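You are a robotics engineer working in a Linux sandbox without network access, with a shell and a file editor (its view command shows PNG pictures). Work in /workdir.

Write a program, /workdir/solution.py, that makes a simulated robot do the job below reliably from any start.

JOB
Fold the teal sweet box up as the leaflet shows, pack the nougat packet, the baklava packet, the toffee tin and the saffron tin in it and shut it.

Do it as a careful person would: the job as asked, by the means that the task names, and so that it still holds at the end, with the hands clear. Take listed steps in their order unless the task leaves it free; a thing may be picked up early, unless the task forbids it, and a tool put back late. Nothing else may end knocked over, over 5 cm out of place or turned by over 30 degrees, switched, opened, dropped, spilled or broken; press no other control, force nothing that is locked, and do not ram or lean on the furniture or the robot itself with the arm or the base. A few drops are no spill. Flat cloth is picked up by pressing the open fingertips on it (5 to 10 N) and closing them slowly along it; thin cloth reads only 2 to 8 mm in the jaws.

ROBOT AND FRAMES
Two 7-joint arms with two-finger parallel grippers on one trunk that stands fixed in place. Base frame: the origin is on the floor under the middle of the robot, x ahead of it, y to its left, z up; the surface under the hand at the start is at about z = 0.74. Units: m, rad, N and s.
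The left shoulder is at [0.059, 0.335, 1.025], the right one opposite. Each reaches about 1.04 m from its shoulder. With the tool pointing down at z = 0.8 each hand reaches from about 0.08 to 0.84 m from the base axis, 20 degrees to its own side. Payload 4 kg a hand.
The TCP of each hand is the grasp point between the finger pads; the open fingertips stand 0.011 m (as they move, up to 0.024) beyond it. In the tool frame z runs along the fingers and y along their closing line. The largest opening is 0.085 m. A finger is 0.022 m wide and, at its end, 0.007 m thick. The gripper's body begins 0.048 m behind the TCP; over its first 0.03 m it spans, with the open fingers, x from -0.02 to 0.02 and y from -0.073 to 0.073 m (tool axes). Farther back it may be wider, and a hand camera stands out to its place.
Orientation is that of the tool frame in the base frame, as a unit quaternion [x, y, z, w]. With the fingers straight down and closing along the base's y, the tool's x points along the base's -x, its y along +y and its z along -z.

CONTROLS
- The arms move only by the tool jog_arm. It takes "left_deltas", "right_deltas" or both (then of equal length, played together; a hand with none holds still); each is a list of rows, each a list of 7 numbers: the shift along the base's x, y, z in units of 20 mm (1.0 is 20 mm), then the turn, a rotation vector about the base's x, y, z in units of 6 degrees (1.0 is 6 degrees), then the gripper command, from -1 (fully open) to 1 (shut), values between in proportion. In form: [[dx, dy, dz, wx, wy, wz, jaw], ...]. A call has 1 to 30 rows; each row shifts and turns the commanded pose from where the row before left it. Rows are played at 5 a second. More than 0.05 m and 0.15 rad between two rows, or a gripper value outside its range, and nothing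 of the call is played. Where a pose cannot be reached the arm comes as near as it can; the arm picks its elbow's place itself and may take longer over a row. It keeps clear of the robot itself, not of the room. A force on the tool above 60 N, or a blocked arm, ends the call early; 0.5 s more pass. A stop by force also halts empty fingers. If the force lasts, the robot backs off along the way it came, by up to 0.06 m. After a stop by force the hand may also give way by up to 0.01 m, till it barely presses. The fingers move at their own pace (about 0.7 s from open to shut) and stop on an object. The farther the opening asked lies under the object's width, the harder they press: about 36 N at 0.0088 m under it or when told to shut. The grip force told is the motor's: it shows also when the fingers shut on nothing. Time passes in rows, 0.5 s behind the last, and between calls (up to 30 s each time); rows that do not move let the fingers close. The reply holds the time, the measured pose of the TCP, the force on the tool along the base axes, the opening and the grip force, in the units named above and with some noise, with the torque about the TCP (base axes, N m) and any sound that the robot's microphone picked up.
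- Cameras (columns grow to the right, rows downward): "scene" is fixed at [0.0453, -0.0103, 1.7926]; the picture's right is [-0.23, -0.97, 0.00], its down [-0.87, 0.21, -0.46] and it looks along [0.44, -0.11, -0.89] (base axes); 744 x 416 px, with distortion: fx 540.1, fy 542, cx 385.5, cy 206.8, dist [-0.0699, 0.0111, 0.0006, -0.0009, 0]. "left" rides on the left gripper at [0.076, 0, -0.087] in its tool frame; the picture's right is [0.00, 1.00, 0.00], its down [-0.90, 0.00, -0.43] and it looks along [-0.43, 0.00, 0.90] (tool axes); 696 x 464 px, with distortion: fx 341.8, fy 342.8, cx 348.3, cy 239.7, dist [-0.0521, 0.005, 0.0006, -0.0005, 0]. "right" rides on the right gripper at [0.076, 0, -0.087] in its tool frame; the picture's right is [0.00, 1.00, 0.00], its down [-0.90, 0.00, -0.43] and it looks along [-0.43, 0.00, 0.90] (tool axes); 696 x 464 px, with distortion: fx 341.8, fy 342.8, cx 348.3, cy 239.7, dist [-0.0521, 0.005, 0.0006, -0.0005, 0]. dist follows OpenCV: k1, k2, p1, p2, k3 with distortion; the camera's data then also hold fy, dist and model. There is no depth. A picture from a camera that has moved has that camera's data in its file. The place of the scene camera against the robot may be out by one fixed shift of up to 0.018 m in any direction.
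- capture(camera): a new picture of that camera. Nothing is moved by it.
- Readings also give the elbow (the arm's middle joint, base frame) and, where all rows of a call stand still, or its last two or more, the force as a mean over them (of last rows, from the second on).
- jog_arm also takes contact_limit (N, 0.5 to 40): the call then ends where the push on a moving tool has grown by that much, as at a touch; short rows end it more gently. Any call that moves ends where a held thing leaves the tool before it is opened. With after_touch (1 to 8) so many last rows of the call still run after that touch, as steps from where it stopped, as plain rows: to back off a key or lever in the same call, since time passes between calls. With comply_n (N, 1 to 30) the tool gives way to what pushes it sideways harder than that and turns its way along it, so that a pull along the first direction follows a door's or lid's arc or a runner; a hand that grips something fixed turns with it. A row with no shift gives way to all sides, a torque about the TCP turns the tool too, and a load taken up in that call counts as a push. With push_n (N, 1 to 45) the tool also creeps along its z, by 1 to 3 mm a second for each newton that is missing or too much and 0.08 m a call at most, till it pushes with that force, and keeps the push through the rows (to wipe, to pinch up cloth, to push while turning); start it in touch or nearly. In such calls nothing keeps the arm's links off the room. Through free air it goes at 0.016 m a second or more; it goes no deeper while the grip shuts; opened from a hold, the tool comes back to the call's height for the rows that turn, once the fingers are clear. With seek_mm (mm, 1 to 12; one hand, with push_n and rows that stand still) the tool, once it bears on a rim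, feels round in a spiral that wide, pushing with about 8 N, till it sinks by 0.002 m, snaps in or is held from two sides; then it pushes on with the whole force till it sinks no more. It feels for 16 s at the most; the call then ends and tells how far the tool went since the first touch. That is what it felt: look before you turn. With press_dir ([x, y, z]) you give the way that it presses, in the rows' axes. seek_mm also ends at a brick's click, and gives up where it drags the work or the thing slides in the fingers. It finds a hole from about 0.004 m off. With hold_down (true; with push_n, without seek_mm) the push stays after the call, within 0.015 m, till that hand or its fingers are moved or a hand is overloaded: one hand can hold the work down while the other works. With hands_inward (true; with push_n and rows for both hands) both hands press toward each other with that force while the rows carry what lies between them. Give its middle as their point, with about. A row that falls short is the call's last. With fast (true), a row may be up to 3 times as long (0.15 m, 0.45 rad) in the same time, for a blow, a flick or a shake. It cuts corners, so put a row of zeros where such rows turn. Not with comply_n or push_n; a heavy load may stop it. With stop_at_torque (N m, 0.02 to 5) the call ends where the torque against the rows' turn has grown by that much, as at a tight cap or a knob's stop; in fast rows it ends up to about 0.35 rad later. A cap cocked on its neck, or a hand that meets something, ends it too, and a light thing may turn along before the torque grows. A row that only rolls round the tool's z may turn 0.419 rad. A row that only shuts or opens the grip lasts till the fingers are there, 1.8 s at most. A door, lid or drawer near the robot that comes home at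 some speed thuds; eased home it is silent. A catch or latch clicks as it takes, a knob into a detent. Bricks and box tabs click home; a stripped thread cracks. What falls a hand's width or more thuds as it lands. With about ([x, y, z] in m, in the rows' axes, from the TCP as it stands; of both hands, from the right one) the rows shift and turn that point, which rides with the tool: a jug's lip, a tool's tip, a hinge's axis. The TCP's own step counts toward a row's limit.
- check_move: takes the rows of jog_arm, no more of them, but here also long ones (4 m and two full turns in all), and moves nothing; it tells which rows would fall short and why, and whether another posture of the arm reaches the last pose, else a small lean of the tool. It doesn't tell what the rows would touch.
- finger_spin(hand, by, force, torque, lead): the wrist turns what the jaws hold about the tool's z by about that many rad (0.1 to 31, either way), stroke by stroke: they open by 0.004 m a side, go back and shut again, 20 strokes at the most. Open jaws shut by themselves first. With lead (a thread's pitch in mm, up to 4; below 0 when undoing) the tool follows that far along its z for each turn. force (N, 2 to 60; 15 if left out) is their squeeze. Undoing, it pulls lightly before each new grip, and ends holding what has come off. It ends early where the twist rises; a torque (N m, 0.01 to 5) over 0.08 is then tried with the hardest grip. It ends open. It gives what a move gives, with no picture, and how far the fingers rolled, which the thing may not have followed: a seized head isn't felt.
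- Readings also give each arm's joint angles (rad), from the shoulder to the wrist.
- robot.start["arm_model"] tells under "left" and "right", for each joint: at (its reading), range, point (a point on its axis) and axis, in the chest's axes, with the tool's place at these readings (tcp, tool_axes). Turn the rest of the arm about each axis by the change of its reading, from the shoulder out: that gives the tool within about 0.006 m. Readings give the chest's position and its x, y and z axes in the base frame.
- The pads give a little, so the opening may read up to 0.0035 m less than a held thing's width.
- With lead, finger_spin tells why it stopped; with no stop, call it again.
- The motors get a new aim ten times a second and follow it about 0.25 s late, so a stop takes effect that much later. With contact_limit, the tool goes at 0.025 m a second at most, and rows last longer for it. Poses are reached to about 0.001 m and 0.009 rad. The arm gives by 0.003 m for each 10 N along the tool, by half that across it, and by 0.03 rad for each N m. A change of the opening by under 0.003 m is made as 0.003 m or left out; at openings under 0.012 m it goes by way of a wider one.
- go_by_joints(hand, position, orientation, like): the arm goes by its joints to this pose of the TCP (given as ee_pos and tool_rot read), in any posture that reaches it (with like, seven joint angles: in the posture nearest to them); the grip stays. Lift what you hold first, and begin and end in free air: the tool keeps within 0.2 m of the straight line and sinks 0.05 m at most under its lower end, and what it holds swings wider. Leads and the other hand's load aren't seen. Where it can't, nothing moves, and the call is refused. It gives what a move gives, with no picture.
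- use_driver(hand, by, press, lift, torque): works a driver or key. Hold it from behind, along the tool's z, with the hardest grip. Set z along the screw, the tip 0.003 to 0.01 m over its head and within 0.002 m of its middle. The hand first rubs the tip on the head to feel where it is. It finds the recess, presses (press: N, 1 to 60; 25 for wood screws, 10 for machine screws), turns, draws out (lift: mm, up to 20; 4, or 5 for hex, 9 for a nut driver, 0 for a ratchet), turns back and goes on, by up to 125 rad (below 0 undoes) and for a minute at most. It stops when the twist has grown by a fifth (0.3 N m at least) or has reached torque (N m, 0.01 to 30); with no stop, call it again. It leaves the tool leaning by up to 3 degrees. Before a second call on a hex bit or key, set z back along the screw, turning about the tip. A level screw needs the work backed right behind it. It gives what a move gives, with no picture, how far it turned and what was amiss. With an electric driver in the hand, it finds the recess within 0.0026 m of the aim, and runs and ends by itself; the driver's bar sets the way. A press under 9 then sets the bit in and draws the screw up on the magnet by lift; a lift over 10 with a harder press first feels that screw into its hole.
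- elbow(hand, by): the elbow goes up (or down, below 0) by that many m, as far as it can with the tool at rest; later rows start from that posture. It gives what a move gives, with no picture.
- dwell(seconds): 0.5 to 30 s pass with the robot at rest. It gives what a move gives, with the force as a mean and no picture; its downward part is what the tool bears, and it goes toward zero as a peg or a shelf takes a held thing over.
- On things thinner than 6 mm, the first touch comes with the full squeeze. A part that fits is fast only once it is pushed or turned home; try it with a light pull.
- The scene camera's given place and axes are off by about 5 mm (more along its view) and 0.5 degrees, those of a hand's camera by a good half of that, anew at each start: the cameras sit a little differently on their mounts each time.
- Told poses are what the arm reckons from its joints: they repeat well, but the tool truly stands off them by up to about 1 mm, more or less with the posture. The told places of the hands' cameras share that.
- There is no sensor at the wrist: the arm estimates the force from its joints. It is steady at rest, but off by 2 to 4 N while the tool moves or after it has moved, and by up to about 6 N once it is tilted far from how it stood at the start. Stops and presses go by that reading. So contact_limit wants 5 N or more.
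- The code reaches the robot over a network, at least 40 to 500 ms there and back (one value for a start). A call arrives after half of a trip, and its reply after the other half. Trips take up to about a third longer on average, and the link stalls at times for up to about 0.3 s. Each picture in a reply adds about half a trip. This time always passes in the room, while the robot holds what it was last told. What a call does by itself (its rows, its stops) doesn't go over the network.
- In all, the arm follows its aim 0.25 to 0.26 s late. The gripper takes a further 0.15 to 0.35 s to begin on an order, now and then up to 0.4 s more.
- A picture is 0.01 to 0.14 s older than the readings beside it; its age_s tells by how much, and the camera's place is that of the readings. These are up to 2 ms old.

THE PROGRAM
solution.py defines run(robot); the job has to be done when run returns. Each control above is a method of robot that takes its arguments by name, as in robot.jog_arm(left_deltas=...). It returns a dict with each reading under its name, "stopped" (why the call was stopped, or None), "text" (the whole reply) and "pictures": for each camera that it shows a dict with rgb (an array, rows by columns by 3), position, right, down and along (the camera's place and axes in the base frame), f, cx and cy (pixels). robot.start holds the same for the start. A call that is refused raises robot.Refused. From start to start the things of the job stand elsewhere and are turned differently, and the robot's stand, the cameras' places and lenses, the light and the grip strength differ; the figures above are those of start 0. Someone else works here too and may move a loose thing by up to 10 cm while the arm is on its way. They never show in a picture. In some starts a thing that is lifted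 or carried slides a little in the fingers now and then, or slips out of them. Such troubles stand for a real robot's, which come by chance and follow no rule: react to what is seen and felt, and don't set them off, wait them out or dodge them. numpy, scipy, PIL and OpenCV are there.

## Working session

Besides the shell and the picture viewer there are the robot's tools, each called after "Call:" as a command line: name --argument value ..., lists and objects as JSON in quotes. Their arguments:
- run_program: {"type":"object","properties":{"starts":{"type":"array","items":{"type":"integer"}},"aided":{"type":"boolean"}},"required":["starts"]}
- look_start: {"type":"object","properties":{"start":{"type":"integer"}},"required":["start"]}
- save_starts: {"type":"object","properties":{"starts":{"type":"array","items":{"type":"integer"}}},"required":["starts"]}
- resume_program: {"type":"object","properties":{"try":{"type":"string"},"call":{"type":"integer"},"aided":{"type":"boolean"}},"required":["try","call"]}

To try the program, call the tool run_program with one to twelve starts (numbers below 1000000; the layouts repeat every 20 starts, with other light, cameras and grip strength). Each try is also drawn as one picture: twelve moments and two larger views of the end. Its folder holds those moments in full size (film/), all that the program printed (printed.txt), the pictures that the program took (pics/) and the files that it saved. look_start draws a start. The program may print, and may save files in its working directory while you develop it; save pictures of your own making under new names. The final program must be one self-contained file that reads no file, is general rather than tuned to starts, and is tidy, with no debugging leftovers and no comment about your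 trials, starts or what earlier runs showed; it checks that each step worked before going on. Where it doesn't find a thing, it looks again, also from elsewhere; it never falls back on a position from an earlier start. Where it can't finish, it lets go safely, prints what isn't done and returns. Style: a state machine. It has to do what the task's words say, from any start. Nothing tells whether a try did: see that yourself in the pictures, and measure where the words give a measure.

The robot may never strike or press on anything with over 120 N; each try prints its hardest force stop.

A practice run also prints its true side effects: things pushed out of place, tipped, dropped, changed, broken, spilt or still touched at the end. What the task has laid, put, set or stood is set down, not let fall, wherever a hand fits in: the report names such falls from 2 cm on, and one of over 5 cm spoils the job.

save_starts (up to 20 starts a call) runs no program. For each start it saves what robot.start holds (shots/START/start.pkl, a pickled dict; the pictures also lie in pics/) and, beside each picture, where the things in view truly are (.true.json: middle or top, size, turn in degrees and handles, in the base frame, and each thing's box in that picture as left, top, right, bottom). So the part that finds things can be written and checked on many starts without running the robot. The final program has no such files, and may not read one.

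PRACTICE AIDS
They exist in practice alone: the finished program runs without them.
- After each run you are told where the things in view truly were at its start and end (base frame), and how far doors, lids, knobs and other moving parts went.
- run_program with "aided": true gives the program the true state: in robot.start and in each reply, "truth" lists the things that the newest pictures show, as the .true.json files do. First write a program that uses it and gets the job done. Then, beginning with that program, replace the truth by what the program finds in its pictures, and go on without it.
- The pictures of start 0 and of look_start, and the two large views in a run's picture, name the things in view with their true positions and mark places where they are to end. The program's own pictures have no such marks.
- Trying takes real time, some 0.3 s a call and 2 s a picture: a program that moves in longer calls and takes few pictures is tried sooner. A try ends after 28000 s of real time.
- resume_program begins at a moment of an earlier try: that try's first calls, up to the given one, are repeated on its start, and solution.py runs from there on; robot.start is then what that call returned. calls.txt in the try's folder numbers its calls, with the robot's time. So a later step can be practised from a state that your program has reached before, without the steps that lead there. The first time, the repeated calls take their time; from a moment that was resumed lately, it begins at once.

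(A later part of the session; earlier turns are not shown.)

```bash
cd /workdir/dev; cat f/e_job.py
```

```text
# ----------------------------------------------------------------------- the job

CAMERAS = ("scene", L, R)
LOCKED = {"front wall": 89.4, "wall top": 90, "inner wall": 89.3, "near side": 89.2, "far side": 89.2,
          "near front ear": 89.6, "far front ear": 89.6}
BACK_CREASE = np.array([-91.8, CARD / 2])   # v and w of the back wall's crease
LID_CREASE = np.array([-91.8, 49.4])        # and of the lid's, with the back wall upright
LID_LENGTH, WALL = 173, 47.9
LOOKOUTS = (((50, 330), (50, -440)), ((-90, 390), (-90, -500)), ((130, 390), (130, -500)), ((0, 20), (-150, -300)))


def heading(angle):
    """The way (v, w) at that angle from the upright, toward the box's front."""
    return np.array([sind(angle), cosd(angle)])


class Job:
    """The state machine: each state does one step, checks it and returns the next state."""

    STEPS = {
        "survey": "finding the box",
        "near_side": "folding the near side up",
        "far_side": "folding the far side up",
        "front_ears": "folding the front ears in",
        "inner_wall": "creasing the inner wall",
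        "front_wall": "creasing the front wall",
        "roll_over": "rolling the front wall over the ears",
        "lock": "locking the inner wall",
        "back_ears": "folding the back ears in",
        "near_wing": "folding the near wing",
        "far_wing": "folding the far wing",
        "flap": "folding the lid's flap",
        "lift_lid": "lifting the lid off the mat",
        "back_wall": "raising the back wall",
        "pack": "packing the sweets",
        "tuck": "closing the lid and tucking its flap in",
        "press_home": "pressing the lid home",
        "reopen": "laying the lid back to close it anew",
    }

    def __init__(self, robot):
        self.robot, self.arms, self.box = robot, Arms(robot), Box()
        self.sweets = [Sweet(name) for name in SWEETS]
        self.unpacked = list(self.sweets)
        self.balances = {}
        self.folding = {}     # the crease angles that the step in hand should leave
        self.home = None      # where the box was first seen: the sweets lie to either side of it
        self.setbacks = dict.fromkeys(self.STEPS, 0)
        self.state = "survey"

    def run(self):
        while self.state:
            try:
                self.state = getattr(self, self.state)()
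            except Setback as setback:
                print(f"Setback in {self.STEPS[self.state]}: {setback}")
                self.setbacks[self.state] += 1
                self.back_off()
                if self.setbacks[self.state] > (7 if self.state == "pack" else 4):
                    print("Not done: " + ", ".join(self.undone()))
                    return
                self.state = setback.resume or self.state
        print("The box is folded, packed and shut.")

    def undone(self):
        steps = list(self.STEPS)
        for step in steps[steps.index("tuck" if self.state == "reopen" else self.state):-1]:
            if step == "pack":
                yield from (f"packing the {sweet.name}" for sweet in self.unpacked)
            else:
                yield self.STEPS[step]

    # Looking and getting about

    def view(self, camera, reply):
        view = View(camera, reply["pictures"][camera], limbs(self.arms.readings, camera))
        view.mount(self.box.state[MOUNT[camera]])
        view.balance = self.balances.get(camera, view.balance)
        return view

    def views(self, cameras=CAMERAS):
        return [self.view(camera, self.robot.capture(camera=camera)) for camera in cameras]

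    def look(self, expected=None, cameras=CAMERAS):
        """Follows the box in new pictures, and returns them."""
        views = self.views(cameras)
        if not self.box.follow(views, expected or {}):
            raise Setback("the box isn't seen well")
        self.arms.frame = self.box.frame
        return views

    def check_fold(self, least, resume=None):
        """Sees that the creases in hand have stayed bent, together by least degrees or more."""
        self.look(self.folding)
        names = list(self.folding)
        if sum(self.box[name] for name in names) < least:
            raise Setback(f"the {names[0]} didn't stay folded", resume)
        self.folding = {}

    def travel(self, **ways):
        """Lifts the hands clear of the box and takes them along these ways; the shorter way waits for the longer."""
        arms, plans = self.arms, {}
        for hand, way in ways.items():
            here = at(*arms.pose(hand)[:4], arms.pose(hand)[4:6])
            height = max(self.box.height_along([here, *way]) + 28, 75)
            across = [at(*pose[:2], max(pose[2], height), pose[3], pose[4:6], pose[6]) for pose in (here, *way)]
            plans[hand] = [here] + [arms.reachable(hand, pose, 0) for pose in across]
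        count = max(map(len, plans.values()))
        arms.move(**{hand: plan[:2] + [STILL] * (count - len(plan)) + plan[2:] + [ways[hand][-1], STILL]
                     for hand, plan in plans.items()})
        for hand in ways:
            arms.sync(hand)

    def approach(self, **ways):
        """Travels, and makes sure that the box is still where it was."""
        self.travel(**ways)
        before = self.box.state[:4].copy()
        views = self.look()
        if np.abs((self.box.state[:4] - before) * (1, 1, 0, 3)).max() > 12:
            raise Setback("the box has moved")
        return views

    def back_off(self):
        """Puts back what is carried, lets go of the box and draws both hands clear of it."""
        arms = self.arms
        for _ in range(2):
            try:
                if self.arms.carried:
                    (hand, pose), self.arms.carried = self.arms.carried, None
                    if self.holds(hand):
                        self.travel(**{hand: [arms.frame.from_base(pose) + shift(w=45)]})
                        self.feel_down(hand, arms.frame.from_base(pose))
                        self.let_go(hand)
                ways = {}
                for hand in HANDS:
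                    here = arms.pose(hand)
                    gap = min(here[6] + 18, 85) if here[6] > arms.aim(hand)[6] + 1.5 else KEEP
                    back = here[:3] - attitude(here)[:, 2] * max(0, min(90, 200 - here[2]))
                    ways[hand] = [at(*here[:3]), at(gap=gap), STILL, STILL, STILL, at(*back)]
                arms.move(**ways)
                self.look(self.folding)
                return
            except Setback as setback:
                print(f"While backing off: {setback}")

    def spot(self, sweet, views):
        return sweet.find(views, self.home.point([-10, -60, 0]), (252, 600), self.box.state[2] - 2)

    def clear_lane(self, views, v_range, lanes):
        """The first of these u at which no sweet lies in a finger's way over that range of v."""
        known = [sweet for sweet in self.sweets if self.spot(sweet, views) or sweet.place is not None]
        rims = np.vstack([np.full((1, 3), 1e3), *(self.box.frame.local(sweet.rim()) for sweet in known)])
        along = np.maximum(np.maximum(v_range[0] - rims[:, 1], rims[:, 1] - v_range[1]), 0)
        return max(lanes, key=lambda u: min(np.hypot(rims[:, 0] - u, along).min(), 28))

    # Folding a panel that lies flat

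    def stroke(self, edge, hold, steps):
        """Plays (pose, push) steps, with the holding hand bearing against the push."""
        self.arms.move(**{edge.hand: [pose for pose, _ in steps],
                          hold.hand: [hold.against(-0.55 * push * edge.out[:2]) for _, push in steps]})

    def land(self, edge, hold, gap):
        """Presses the box down and feels for the mat just outside the edge."""
        arms, outside = self.arms, edge.length + 6
        doubt = min(2 * np.sqrt(self.box.covariance[2, 2]), 5)
        arms.move(**{edge.hand: [edge.at(outside, 9 + doubt, gap), edge.at(outside, -4 - doubt, gap), STILL],
                     hold.hand: [hold.above(0), hold.against()]}, step=12)
        floor = arms.pose(edge.hand)[2] - edge.crease[2]
        if doubt and abs(floor) < 2 + 2 * doubt:
            self.box.take_height(self.box.state[2] + floor + 0.7)
            self.look()
            self.box.end_calibration()
            floor = arms.pose(edge.hand)[2] - edge.crease[2]
        if floor > 2:
            raise Setback("the finger didn't reach the mat")
        edge.crease[2] += floor

    def break_crease(self, edge, hold, push):
        """Lifts the edge by friction: the two fingertips take turns, so that one gets a grip low on it."""
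        self.land(edge, hold, 24)
        steps = [(0, 0, 6, -4, 0), (0, push / 2, 6, -4, 0), (0, push, 5, -4, 0), (0, push, 0, -4, 3)]
        steps += [(0, push, 0, -4, 6)] * 2 + [(0, push, 0, 4, 6)] * 2
        steps += [(a, push * min(1, 1.45 - a / 40), 0, 4, 6) for a in (3, 6, 9, 12, 15, 18, 21, 25, 30, 35)]
        self.stroke(edge, hold, [(edge.rocked(edge.arc(a, force, down), twist, roll), force * cosd(a))
                                 for a, force, down, twist, roll in steps])
        if self.arms.give(edge.hand) @ edge.out < 2.5:
            raise Setback("the finger slipped off the edge")

    def fold_panel(self, name, edge, hold, push, over, rest, via=()):
        """Folds a panel up and on along the (distance, w) points of over, and sees that it rests at about rest."""
        length, scale = edge.length, edge.length / 47
        if self.box[name] > rest - 13:
            return
        self.approach(**{edge.hand: [*via, edge.at(length + 6, 30, 24)], hold.hand: [hold.above(20)]})
        self.folding = {name: rest}
        if self.box[name] < 25:
            self.break_crease(edge, hold, push)
        else:
            self.land(edge, hold, 24)
        back = [edge.at(length + 5, 31 * scale, 24), edge.at(length + 9, 12), STILL, STILL, STILL, STILL,
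                edge.at(length + 5, 2), edge.at(length - 3, 2)]
        up = [edge.at(38 * scale, 3)]
        up += [edge.at(d * scale, w * scale) for d, w in ((35, 9), (30, 16), (20, 23), (3, 27))]
        self.arms.move(**{edge.hand: back + up + [edge.at(*point) for point in over],
                          hold.hand: [hold.against()] * len(back) + [hold.against(-4 * edge.out[:2])]})
        self.check_fold(rest - 13)

    def fold_side(self, name, s, via=()):
        edge = Edge(self.arms, L, (s * 96.5, 18), (s, 0), 47, 180)
        over = [(-13, 26), (-24, 25), (-24, 25), (-3, 45), (16, 85)]
        self.fold_panel(name, edge, Hold(self.arms, R, -40 * s, -12), 20 - 2 * s, over, 60, via)

    def fold_wing(self, name, s, via):
        edge = Edge(self.arms, R, (s * 92, -258), (s, 0), 40, -180)
        over = [(-11, 22), (-22, 18), (-28, 10), (-31, 0), (-31, 0), (-20, 22), (-3, 38), (10, 80)]
        self.fold_panel(name, edge, Hold(self.arms, L, -50 * s, -228), 19.5 - 1.5 * s, over, 90, via)

    # The states

    def survey(self):
        arms, box, again = self.arms, self.box, self.setbacks["survey"]
        views = self.views() if again else [self.view(camera, self.robot.start) for camera in CAMERAS]
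        box.search(views, 330, (0,))
        box.follow(views, {})
        arms.frame = self.home = box.frame
        for hand in HANDS:
            arms.untwist(hand)
        arms.move(left=[arms.reachable(L, at(0, 130 + 40 * again, 250, 180, (0, 0), 0)), STILL],
                  right=[arms.reachable(R, at(0, -260 - 40 * again, 250, -180, (0, 0), 0)), STILL], swing=16, fast=True)
        for view in self.look():
            balance = box.grey_balance(view)
            if balance is not None:
                self.balances[view.name] = balance
        self.travel(left=[at(-100, 170, 170, 180, (0, 0), 0)], right=[Hold(arms, R, 40, -12).above(110) + shift(v=-60)])
        arms.raise_elbows(*HANDS)
        self.look()
        return "near_side"

    def near_side(self):
        self.fold_side("near side", -1)
        return "far_side"

    def far_side(self):
        self.fold_side("far side", 1, [at(-100, 70, 85, 180, (0, 0), 0), at(0, 90, 95, 180, (0, 0), 0)])
        return "front_ears"

    def front_ears(self):
        arms = self.arms

        def finger(s, angle):
            off = np.interp(angle, (140, 172), (12, 7))
            u = 100 - 42 * sind(angle) + off * cosd(angle) + 14 * max(0, 1 - angle / 30)
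            v = 88 + 42 * cosd(angle) + off * sind(angle)
            lean = (s * 12 * cosd(angle), 16 + 4 * sind(angle))
            return arms.reachable(L, at(s * u, v, 9 + 8 * sind(angle), 180 + 0.45 * s * angle, lean, 0))
        hold = Hold(arms, R, -40, -12)
        for s, name in ((1, "far front ear"), (-1, "near front ear")):
            if self.box[name] > 55:
                continue
            start = arms.reachable(L, finger(s, 0) + shift(u=8 * s))
            self.approach(left=[start + shift(w=45)], right=[hold.above(8)])
            self.folding = {name: 88}
            arms.move(left=[start, *[finger(s, a) for a in (0, 20, 45, 70, 95, 120, 145, 160, 172)], STILL],
                      right=[hold.against()], step=30)
            arms.go(L, *[finger(s, a) for a in (140, 110, 80)], at(v=120, w=85, spin=180 + 20 * s))
            self.check_fold(55)
        return "inner_wall"

    def front_lane(self, views):
        return self.clear_lane(views, (195, 235), (-10, 10, -30, 30, -48, 48))

    def leaning(self, u, lean_u, *points):
        """Poses of the left finger, back toward the front wall, from (v, w, lean_v) points."""
        return [self.arms.reachable(L, at(u, v, w, 180, (lean_u, lean), 0)) for v, w, lean in points]

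    def inner_wall(self):
        arms = self.arms
        if self.box["wall top"] + self.box["inner wall"] > 45:
            return "front_wall"
        self.travel(left=[arms.reachable(L, at(0, 200, 130, 180, (0, 0), 0))])
        u = self.front_lane(self.look())
        edge, hold = Edge(arms, L, (u, 143), (0, 1), 50, 180, 6, 5), Hold(arms, R, u, 8)
        self.approach(left=[edge.at(56, 30)], right=[hold.above(20)])
        self.folding = {"inner wall": 32, "wall top": 32}
        self.land(edge, hold, 0)
        steps = [(0, 0, 5), (0, 6, 5), (0, 12, 3)] + [(a, 12, 0) for a in (4, 8, 12, 16, 20, 27, 32, 40, 46)]
        steps += [(53, 9, 0), (60, 7, 0)]
        self.stroke(edge, hold, [(edge.arc(*step), step[1] * cosd(step[0])) for step in steps])
        if arms.give(L) @ edge.out < 2.5:
            raise Setback("the finger slipped off the edge")
        arms.move(left=[edge.at(16, 43), *self.leaning(u, 0, (185, 44, 5), (206, 24, 18), (206, 7, 30))],
                  right=[hold.against()])
        arms.go(L, *self.leaning(u, 0, (196, 6, 30), (192, 9, 30), (187, 15, 30), (179, 22, 30), (164, 28, 30),
                                 (146, 31, 30), (133, 29, 30), (124, 24, 30)), step=20)
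        arms.go(L, *self.leaning(u, 0, (146, 33, 30), (172, 40, 30), (184, 56, 28), (178, 80, 27)))
        self.check_fold(35)
        return "front_wall"

    def front_wall(self):
        arms = self.arms
        u = np.clip(arms.pose(R)[0], -30, 30)
< truncated lines 305-492 >
...      touch = crease + along * heading(angle - 90) - CARD / 2 * heading(angle)
        return self.arms.reachable(R, at(0, *(touch - 11 * heading(90 - lean)), -270, (0, -lean), 0))

    def under_lid(self, angle):
        """The right finger as a wedge under the lid's end."""
        end = BACK_CREASE + (WALL + LID_LENGTH + 1.5) * heading(angle - 90)
        tip = end - 25 * heading(-30) - 11 * heading(60)
        return self.arms.reachable(R, at(0, *tip, -270, (0, -30), 0))

    def wedge_way(self):
        """The right finger's way in under the lid's end as it stands, and up with it."""
        angle = max(self.lid_slope() - 3, 10)
        return [self.under_lid(angle) + shift(v=-30)] + [self.under_lid(a) for a in (14, 23, 34, 46, 60) if a > angle]

    def back_wall(self):
        arms, hold = self.arms, self.tray_hold()
        start, *rise = self.wedge_way() + [self.behind_lid(75, 148, 28), self.behind_lid(90, 148, 22)]
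        self.travel(left=[hold.above(8)], right=[start + shift(0, -30, 60)])
        self.folding = {"back wall": 30.5, "lid": 0}
        arms.move(left=[hold.against()], right=[start, *rise, self.behind_lid(98, 148, 22), STILL])
        arms.go(R, *rise[::-1][:4], self.under_lid(34), self.under_lid(34) + shift(0, -50, 40))
        self.check_fold(24, "lift_lid")
        return "pack"

    # Packing

    def lookout(self, hand, u, v):
        return self.arms.reachable(hand, at(u, v, 250, SIGN[hand] * 190, (0, 0), 0))

    def seek(self, sweet):
        """Finds the sweet, looking from ever new places."""
        for left, right in LOOKOUTS:
            self.travel(left=[self.lookout(L, *left)], right=[self.lookout(R, *right)])
            views = self.look()
            if self.spot(sweet, views):
                return
        sweet.ruled_out.clear()
        spot = sweet.tumbled_spot(views, self.arms.frame.point([0, 0, 28]), (140, 260))
        if spot is not None:
            sweet.place = np.array([*spot, 0])
            if self.spot(sweet, views):
                return
            self.lay_flat(sweet, spot)
        raise Setback(f"the {sweet.name} isn't seen lying flat")

    def hand_for(self, spot):
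        """The hand that is nearer to that spot, with the other one out of its way."""
        arms = self.arms
        hand, other = sorted(HANDS, key=lambda hand: arms.stretch(hand, at(*arms.frame.local(spot), 0, (0, 0))))
        if abs(arms.pose(other)[1]) < 310:
            self.travel(**{other: [self.lookout(other, *LOOKOUTS[0][HANDS.index(other)])]})
        return hand

    def obstacles(self, sweet):
        """Points along the edges of the box and of the other sweets."""
        others = [other.rim() for other in self.sweets if other is not sweet and other.place is not None]
        return np.vstack([self.box.rims(), *map(self.arms.frame.local, others)])

    def lay_flat(self, sweet, spot):
        """Lays a sweet flat that stands on edge or leans: a fingertip draws its top away from the nearest edges."""
        arms, hand = self.arms, self.hand_for(spot)
        top = arms.reachable(hand, at(*arms.frame.local(spot)[:2], 10, SIGN[hand] * 190, (0, 0), 0), 260, 15)
        offsets = top[:2] - self.obstacles(sweet)[:, :2]
        away = np.sum(offsets / (np.linalg.norm(offsets, axis=1, keepdims=True) + 3) ** 3, 0)
        self.travel(**{hand: [top + shift(w=68)]})
        self.feel_down(hand, top)
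        arms.go(hand, arms.aim(hand) + shift(*36 * away / np.linalg.norm(away), -3.5), STILL, step=8)
        arms.go(hand, at(w=110))

    def in_tray(self, sweet):
        return np.all(np.abs(self.box.frame.local(sweet.rim())[:, :2]) < (100, 95))

    def grasp_pose(self, hand, sweet, spin):
        """The open jaws round the sweet: as near to that spin as leaves the hand room."""
        arms, (u, v, _) = self.arms, self.arms.frame.local(sweet.place[:3])
        obstacles = self.obstacles(sweet)
        across = SIGN[hand] * (sweet.place[3] - arms.frame.yaw) % 180
        spins = range(0, 301, 30) if sweet.round else [a for a in np.add(across, (-180, 0, 180)) if -20 <= a <= 320]
        options = []
        for option in SIGN[hand] * np.array(spins):
            lean = arms.reachable(hand, at(u, v, 0, option, (0, 0)), 260, 15)[4:6]
            pose = standing(u, v, CARD * self.in_tray(sweet), option, lean, sweet.size[1])
            for opening in (28, 12):
                clear = min(room(pose + shift(gap=opening), obstacles), 8)
                merit = clear + opening / 10 - abs(option - spin) / 100 - 30 * abs(attitude(pose)[2, 1])
                options.append((merit, pose + shift(gap=opening)))
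        return max(options, key=lambda option: option[0])[1]

    def feel_down(self, hand, pose):
        """Lowers the hand to the pose, or till it meets something; tells how far it stays above the pose."""
        self.arms.go(hand, pose, contact_limit=7)
        return self.arms.pose(hand)[2] - pose[2]

    def holds(self, hand):
        arms = self.arms
        return arms.readings[hand + "_gripper_force"] > 2 or arms.gap(hand) > arms.aim(hand)[6] + 1.5

    def let_go(self, hand):
        arms = self.arms
        arms.carried = None
        arms.go(hand, at(gap=arms.aim(hand)[6] + 12), STILL, STILL, STILL, at(w=110))

    def close_in(self, hand, sweet):
        """Brings the open jaws over the sweet by ever closer looks; gives the pose that has them round it."""
        grasp = self.grasp_pose(hand, sweet, SIGN[hand] * 250)
        for height in (100, 55, 55, 55):
            self.travel(**{hand: [grasp + shift(w=height)]})
            before, spin, views = sweet.place, grasp[3], self.views([hand])
            fit = sweet.find(views, before, 132, self.box.state[2] + (CARD if self.in_tray(sweet) else -2))
            if not fit:
                sweet.ruled_out.append(before)
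                raise Setback(f"the {sweet.name} isn't where it was seen")
            grasp = self.grasp_pose(hand, sweet, spin)
            if height == 100:
                continue
            if fit < 0.46 and np.abs(grasp[:2]).max() < 135:
                spot = sweet.tumbled_spot(views, sweet.place[:3] + 12 * UP, 40)
                self.lay_flat(sweet, sweet.place[:3] if spot is None else spot)
                raise Setback(f"the {sweet.name} doesn't lie flat")
            if np.linalg.norm((sweet.place - before)[:2]) < 10 and abs(grasp[3] - spin) < 15:
                return grasp
        raise Setback(f"the {sweet.name} keeps moving")

    def pick_up(self, hand, sweet):
        arms, width = self.arms, sweet.size[1]
        grasp = self.close_in(hand, sweet)
        arms.go(hand, grasp + shift(w=30 + 25 * self.in_tray(sweet)), STILL)
        above = self.feel_down(hand, grasp)
        if above > 25:
            raise Setback(f"something is in the way to the {sweet.name}")
        if above > 2:
            grasp[2] += above + 2
        grasp[6] = width - 3.5
        arms.go(hand, grasp + shift(gap=11), grasp, STILL, STILL)
        arms.carried = hand, arms.frame.to_base(grasp)
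        arms.go(hand, grasp + shift(w=30), STILL)
        if not self.holds(hand):
            sweet.place = None
            raise Setback(f"the fingers didn't get the {sweet.name}")

    def bring(self, hand, sweet):
        """Carries the sweet up to the tray low over the table, as the table's edge is near."""
        arms = self.arms

        def low(*points):
            way = [arms.reachable(hand, at(u, v, 36, spin, (0, 0)), 260, 15) for u, v, spin in points]
            arms.go(hand, *way, step=34)
        u, v, _, spin = arms.aim(hand)[:4]
        if hand == L and v > 160:
            low((np.clip(u, -60, 60), 160, 270))
        if hand == R and v < -330:
            # Only with its narrow side toward it does the hand get past the raised lid.
            low((max(u, -110), min(v, -445), spin))
            arms.go(R, at(spin=-45), swing=20)
            low((-149, -400, -35), (-149, -365, -18))
        u, v, _, spin = arms.aim(hand)[:4]
        if u < -100 and v < -150 and abs(spin) < 35:
            low(*[(-149, stop, np.clip(spin, -18, 18)) for stop in (v, sweet.slot[1])])

    def put_in(self, hand, sweet):
        arms, spin = self.arms, 270 if hand == L else -90
        self.bring(hand, sweet)
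        for _ in range(3):
            lean = arms.reachable(hand, arms.leant_aside(hand, at(*sweet.slot, 110, spin, (0, 0)), 20))[4:6]
            place = standing(*sweet.slot, CARD, spin, lean, arms.aim(hand)[6])
            self.travel(**{hand: [place + shift(w=72)]})
            if not self.holds(hand):
                raise Setback(f"the {sweet.name} slipped out")
            before = arms.frame
            _, view = self.look(cameras=("scene", hand))
            if np.linalg.norm(arms.frame.origin - before.origin) > 12:
                continue
            top = before.point([*sweet.slot, CARD + 70 + sweet.size[2]])
            seen, fit = sweet.match([view], top, [before.yaw + 90])
            place -= shift(v=(before.local(seen[:3])[1] - sweet.slot[1]) * (fit > 0.25))
            arms.go(hand, place + shift(w=66), STILL)
            if self.feel_down(hand, place - shift(w=1.5)) < 18:
                self.let_go(hand)
                sweet.place = np.array([*arms.frame.point([*sweet.slot, CARD + sweet.size[2]]), arms.frame.yaw + 90])
                return
        raise Setback(f"the {sweet.name} doesn't go into its place")

    def pack(self):
        """Packs one sweet. One that can't be had waits for the next, which may lie in its way."""
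        arms, sweet = self.arms, self.unpacked[self.setbacks["pack"] // 4 % len(self.unpacked)]
        self.seek(sweet)
        hand = self.hand_for(sweet.place[:3])
        self.pick_up(hand, sweet)
        self.put_in(hand, sweet)
        sweet.ruled_out.clear()
        middle = arms.frame.origin
        if not (sweet.find(self.views([hand]), middle, 92, middle[2] + CARD) and self.in_tray(sweet)):
            raise Setback(f"the {sweet.name} isn't seen in the box")
        self.unpacked.remove(sweet)
        self.setbacks["pack"] = 0
        return "pack" if self.unpacked else "tuck"

    # Shutting

    @staticmethod
    def on_flap(lid, flap):
        """A point (v, w) on the outside of the flap, at those angles of the lid and the flap."""
        return LID_CREASE + LID_LENGTH * heading(lid) + 25 * heading(lid + flap) + CARD / 2 * heading(lid + flap - 90)

    def astride(self, lid, outer, gap=50):
        """The left jaws astride the lid's end: one fingertip at outer (v, w), the other on the lid at that angle."""
        below = CARD / 2 - (outer - LID_CREASE) @ heading(lid - 90)
        lean = np.degrees(np.arcsin(below / gap)) + lid - 90
        return self.arms.reachable(L, jaws(0, *(outer + gap / 2 * heading(lean - 90)), 180, (0, lean), gap))

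    def lid_is_down(self, least):
        """Whether the back wall stands, and it and the lid are together bent by least degrees."""
        return self.box["back wall"] >= 78 and self.box["back wall"] + self.box["lid"] >= least

    def tuck(self):
        """The left jaws steer the lid's end and bend its flap in, while the right finger backs the wall."""
        arms = self.arms
        if self.lid_is_down(166):
            return "press_home"
        if self.lid_slope() < 9:
            raise Setback("the lid has sunk back on the mat", "lift_lid")
        if self.box["lid"] > 24:
            raise Setback("the lid's crease is bent already", "reopen")
        pushes = (75, 140, 28), (90, 140, 22), (110, 140, 20), (130, 140, 22), (145, 115, 25), (158, 70, 28)
        way = self.wedge_way() + [self.behind_lid(*push) for push in pushes]
        stop, brace = arms.reachable(L, at(0, 105, 14, 270, (0, 28), 0)), self.behind_lid(90, -6, 15)
        self.approach(left=[stop + shift(0, 35, 70)], right=[way[0] + shift(0, -35, 60)])
        self.folding = {"lid": 86, "back wall": 89, "flap": 90}
        arms.move(left=[stop + shift(v=10), stop], right=[way[0]])
        arms.go(R, *way[1:], STILL)
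        first = self.astride(69, self.on_flap(69, 50))
        arms.go(L, stop + shift(v=14), stop + shift(0, 50, 60), at(v=160, w=135), first + shift(w=30), STILL,
                first, STILL)
        arms.go(R, way[-1] + shift(0, -14, 20), brace + shift(0, -20, 45), brace + shift(v=-10), STILL, brace, STILL)

        def squeeze(steps, closer=0):
            poses = [(self.astride(lid, self.on_flap(lid, flap)), np.array([0, push, 0])) for lid, flap, push in steps]
            arms.move(left=[arms.loaded(L, pose, force) - shift(v=closer / 2) for pose, force in poses] + [STILL],
                      right=[arms.loaded(R, brace, -force) + shift(v=closer / 2) for _, force in poses], step=6)
            return (arms.pose(L) - poses[-1][0] - arms.pose(R) + brace)[1]
        slack = squeeze([(69.5, 62, 1.5), (70, 76, 3), (71, 90, 4), (72, 102, 4.5)])
        squeeze([(74, 105, 4.5), (76.5, 106, 4.5), (79, 102, 4.5)], np.clip(slack, -4, 4))
        arms.move(left=[self.astride(82, np.array([90, 57.5])), self.astride(85.5, np.array([94, 59])), STILL],
                  right=[brace], step=6)
        self.stand_back()
        if not self.lid_is_down(166):
            raise Setback("the lid sprang open", "reopen")
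        return "press_home"

    def stand_back(self):
        arms = self.arms
        arms.move(left=[at(w=100), self.lookout(L, 40, 220) - shift(w=60)],
                  right=[arms.aim(R) - shift(v=15), self.lookout(R, 40, -260) - shift(w=60)])
        arms.call(self.robot.dwell, seconds=1.5)
        self.look(self.folding)

    def press_home(self):
        arms = self.arms
        home = arms.reachable(L, at(0, 50, 46.5, 180, (0, 0), 0))
        self.approach(left=[home + shift(w=50)])
        self.folding = {"lid": 91, "back wall": 89, "flap": 88}
        arms.go(L, home, STILL, contact_limit=14)
        short = arms.pose(L)[2] - home[2]
        self.stand_back()
        if not self.lid_is_down(168):
            raise Setback("the lid didn't stay shut", "reopen")
        if short > 7:
            raise Setback("the lid doesn't go all the way down")
        return None

    def reopen(self):
        """Lays a lid that has sprung open flat again: with its crease bent, its wings would jam on the back ears."""
        arms, hold = self.arms, self.tray_hold()
        way = [arms.reachable(R, at(0, *(BACK_CREASE + 190 * heading(angle)), -270, (0, -6), 0))
               for angle in np.linspace(min(self.lid_slope() - 66, 35), -89, 8)]
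        self.approach(left=[hold.above(20)], right=[way[0] + shift(w=70)])
        self.folding = {"back wall": 6, "lid": 10, "flap": 46}
        arms.move(left=[hold.above(0), hold.against()], right=[STILL, way[0]])
        arms.go(R, *way[1:], STILL, STILL, way[-1] + shift(0, 15, 90), step=30)
        self.look(self.folding)
        self.folding = {}
        if self.box["lid"] > 24:
            raise Setback("the lid didn't stay down")
        return "tuck"


def run(robot):
    Job(robot).run()
```

```bash
cd /workdir/dev; sed -n 300,495p f/e_job.py
```

```text
        return "front_wall"

    def front_wall(self):
        arms = self.arms
        u = np.clip(arms.pose(R)[0], -30, 30)
        hold = Hold(arms, R, u, 8)

        def grip(wall, slope, along=20, gap=0):
            """The jaws on the inner wall, with the front wall at that angle."""
            v, w = (91.5, CARD / 2) + 48.2 * heading(90 - wall) + along * heading(90 - slope)
            return arms.reachable(L, jaws(u, v, w, 180, (0, 90 - slope), gap))
        wall = max(self.box["front wall"], 0)
        slope = 63 + wall * 0.7
        self.travel(left=[grip(wall, slope, 76, 44)], right=[hold.above(8)])
        arms.move(left=[grip(wall, slope, 22, 44)], right=[hold.against()])
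        arms.go(L, grip(wall, slope, 20, 8), grip(wall, slope), STILL, STILL, jaw=14)
        self.check_pinch(L, "the inner wall")
        self.folding = {"front wall": 33}
        arc = (12, 68), (24, 75), (36, 82), (50, 88), (62, 92), (74, 95)
        pull = [grip(*angles) for angles in arc if angles[0] > wall]
        arms.go(L, *pull, STILL, grip(52, 92), grip(32, 88), grip(32, 88, gap=26), STILL, STILL, grip(32, 88, 70, 26))
        self.check_fold(20)
        return "roll_over"

    def check_pinch(self, hand, what):
        if not 1.5 < self.arms.gap(hand) < 6:
            raise Setback(f"the fingers missed {what}")

    def side_grip(self, s, v):
        """The right hand's pose on a side wall that stands upright."""
        return self.arms.leant_aside(R, at(s * 96.5, v, 18, -270, (0, -20), 0), 40)

    def roll_over(self):
        """The left finger rolls the front wall over the ears, while the right hand stands each side upright in turn."""
        arms = self.arms

        def around(s, pose):
            return standing(s * 119, pose[1], CARD + 1, pose[3], pose[4:6], 57)

        def pinch(s, pose, press):
            arms.go(R, around(s, pose) + shift(v=-24, w=78), around(s, pose), around(s, pose) + shift(u=-11 * s, w=13))
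            arms.go(R, pose + shift(u=2 * s, gap=9), pose, STILL, STILL, arms.loaded(R, pose, press * UP), jaw=12)
            self.check_pinch(R, "the side wall")

        def release(pose):
            arms.go(R, pose, pose + shift(gap=22), STILL, STILL, pose + shift(0, -15, 65, 22))

        def press(*depths):
            # The finger gives way outward: a front wall dragged past the upright swings the ears in.
            for depth in depths:
                drag = max(arms.give(L) @ (0, 1, 0.3) - 1, 0)
                arms.go(L, arms.aim(L) + shift(0, drag - depth / 5, -depth))
        near, far = self.side_grip(-1, -20), self.side_grip(1, -55)
        self.travel(left=self.leaning(35, 4, (180, 75, 25)), right=[around(-1, near) + shift(v=-24, w=78)])
        arms.raise_elbows(*HANDS)
        self.look()
        arms.go(L, *self.leaning(35, 4, (168, 34, 33), (166, 32, 33)))
        pinch(-1, near, 10)
        arms.go(L, *self.leaning(35, 4, (146, 30, 35), (135, 38, 35), (121, 47, 35), (105, 55, 34), (88, 62, 31)),
                step=18)
        arms.go(L, *self.leaning(35, 4, (70, 64, 25), (58, 62, 20), (53, 59, 18)), step=14)
        press(0)
        release(near)
        pinch(1, far, 0)
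        press(5, 5)
        release(far)
        press(5, 4)
        for _ in range(8):
            if arms.give(L)[2] > 6:
                press(0)
        self.folding = {name: self.box[name] for name in LOCKED}
        self.look(dict(LOCKED, **{"wall top": 65, "inner wall": 40}))
        return "lock"

    def lock(self):
        """The left jaws bite the doubled wall together, and the right finger presses its tabs into their slots."""
        arms, clicks = self.arms, self.arms.clicks
        lean_u = arms.reachable(L, at(55, 75, 15, 180, (12, 0)))[4]

        def bite(inner, outer, w, lean=0):
            return jaws(55, (inner + outer) / 2, w + 11 * abs(sind(lean_u)), 180, (lean_u, lean), outer - inner)

        def finger(v, w, lean=(-10, -20)):
            return arms.reachable(R, at(-54, v, w, -270, lean, 0))
        hold, top = Hold(arms, R, -38, 5, force=20), finger(88, 59, (-20, -18))
        try:
            arms.move(left=[at(lean=(max(lean_u, 4), 22))],
                      right=[at(0, -70, 100, gap=0), finger(10, 85), finger(46, 62), finger(47, 38)])
            arms.go(L, at(35, 50, 52), at(50, 72, 80, 180, (lean_u, 8)), bite(44, 99, 75), STILL, STILL,
                    bite(44, 99, 54), bite(44, 98, 40))
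            arms.move(left=[bite(44, 97, 36), bite(47, 95, 28), bite(52, 94, 22)],
                      right=[finger(48, 30), finger(50, 22), finger(54, 15)])
            arms.move(left=[STILL, bite(56, 94, 17, -2), bite(61, 94, 13, -5), bite(66, 94, 9, -7)],
                      right=[finger(35, 16), hold.above(8), hold.above(0), hold.against()])
            for _ in range(4):
                arms.go(L, bite(86, 86, 10, -7), STILL, STILL)
                arms.go(L, bite(86, 86, 11, 4), bite(86, 86, 12, 15), STILL, swing=6)
                arms.go(L, bite(88, 88, 11), STILL)
                if arms.gap(L) < 11:
                    break
            arms.go(R, hold.above(0), hold.above(60), top + shift(w=14), top)
            for force in (30, 42, 42):
                arms.move(left=[STILL, at(gap=13), STILL, STILL, STILL],
                          right=[arms.loaded(R, top - shift(w=5), force * UP)])
                if arms.clicks > clicks:
                    break
                arms.go(L, at(gap=0), STILL, STILL, STILL)
            arms.go(L, at(gap=26), STILL, STILL)
            arms.move(left=[STILL, at(w=85)], right=[top, top + shift(w=30)])
        except Setback as setback:
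            if arms.clicks == clicks:
                raise Setback(str(setback), "roll_over")
            self.back_off()
        if arms.clicks == clicks:
            raise Setback("the tabs didn't click", "roll_over")
        self.box.firm, self.folding = LOCKED, {}
        return "back_ears"

    def tray_hold(self):
        """The left hand holds the tray down by its floor or, once that is full, by the front wall."""
        if self.unpacked:
            return Hold(self.arms, L, 0, 42, 22)
        return Hold(self.arms, L, 0, 88, 10, force=18, height=WALL + CARD)

    def back_ears(self):
        arms = self.arms

        def finger(s, angle, off=15, w=24):
            u, v = 96.5 - 40 * sind(angle) + off * cosd(angle), -88 - 40 * cosd(angle) - off * sind(angle)
            return arms.reachable(R, at(s * u, v, w, -180, (0, -10), 0))
        hold = self.tray_hold()
        if arms.aim(R)[3] < -200:
            arms.go(R, at(w=100), at(-110, -60, 110, lean=(0, 0), gap=0), at(-130, -140, 110))
            arms.go(R, at(spin=-180), swing=23)
        for s, name in ((-1, "near back ear"), (1, "far back ear")):
            if self.box[name] > 62:
                continue
            self.approach(left=[hold.above(20)], right=[finger(s, 0, 24, 75)])
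            self.folding = {name: 90}
            arms.move(left=[hold.above(0), hold.against()], right=[STILL, finger(s, 0, 24)])
            arms.go(R, *[finger(s, a) for a in (0, 30, 60, 90, 120)], finger(s, 150, 13), finger(s, 172, 8), STILL,
                    step=24)
            arms.go(R, finger(s, 140), finger(s, 100), finger(s, 75, 18), finger(s, 75, 18, 75))
            self.check_fold(62)
        return "near_wing"

    def near_wing(self):
        self.fold_wing("near wing", -1, [at(60, -260, 100, -180, (0, 0), 0), at(-150, -300, 100, -180, (0, 0), 0)])
        return "far_wing"

    def far_wing(self):
        self.fold_wing("far wing", 1, [at(-120, -350, 85, -180, (0, 0), 0), at(60, -350, 90, -180, (0, 0), 0)])
        return "flap"

    def flap(self):
        """The flap is folded only square: it must spring back, to bear on the front wall and hold the lid shut."""
        arms = self.arms
        self.travel(right=[arms.reachable(R, at(60, -340, 130, -200, (0, 0), 0))])
        u = self.clear_lane(self.look(), (-385, -352), (0, 20, -20, 38, -38))
        edge = Edge(arms, R, (u, -312.7), (0, -1), 39.3, -270)
        over = [(-5, 25), (-5, 25), (15, 28), (28, 40), (20, 75)]
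        self.fold_panel("flap", edge, Hold(arms, L, u, -205, 20), 20, over, 45)
        return "lift_lid"

    def lid_slope(self):
        """How far the lid's end is raised, as seen from the back wall's crease."""
        return self.box["back wall"] + self.box["lid"] * LID_LENGTH / (WALL + LID_LENGTH)

    def lift_lid(self):
        """Lifts the lid by its near wing, far enough for the back wall's crease to keep it off the mat."""
        arms = self.arms

        def wing(angle, pull=0, gap=0, height=16):
            v, w = BACK_CREASE + (165 + pull) * heading(angle - 90) + height * heading(angle)
            return arms.reachable(R, jaws(-91.5, v, w, -270, (0, 0.8 * angle - 20), gap))
        hold, start = self.tray_hold(), max(self.lid_slope(), 0)
        self.travel(left=[hold.above(60)], right=[wing(start, gap=30, height=75)])
        arms.raise_elbows(L)
        self.approach(left=[hold.above(20)])
        arms.move(left=[hold.above(0), hold.against()], jaw=20,
                  right=[STILL, wing(start, gap=30), wing(start, gap=8), wing(start), STILL, STILL])
        self.check_pinch(R, "the wing")
        self.folding = {"back wall": 15, "lid": 0}
        arc = ((4, 1), (10, 3), (18, 4), (26, 4), (34, 3), (45, 2), (56, 1))
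        arms.go(R, *[wing(angle, pull) for angle, pull in arc if angle > start], step=36)
        arms.go(R, wing(44), wing(32), wing(20), wing(20, gap=24), STILL, STILL, wing(20, gap=24, height=62))
        self.check_fold(8)
        return "back_wall" if self.unpacked else "tuck"

    def behind_lid(self, angle, along, lean):
        """The right finger on the outside of the lid: to 90 the back wall turns with it, then the lid alone."""
        crease, along = (BACK_CREASE, along + WALL) if angle <= 90 else (LID_CREASE, along)
        touch = crease + along * heading(angle - 90) - CARD / 2 * heading(angle)
        return self.arms.reachable(R, at(0, *(touch - 11 * heading(90 - lean)), -270, (0, -lean), 0))

    def under_lid(self, angle):
```

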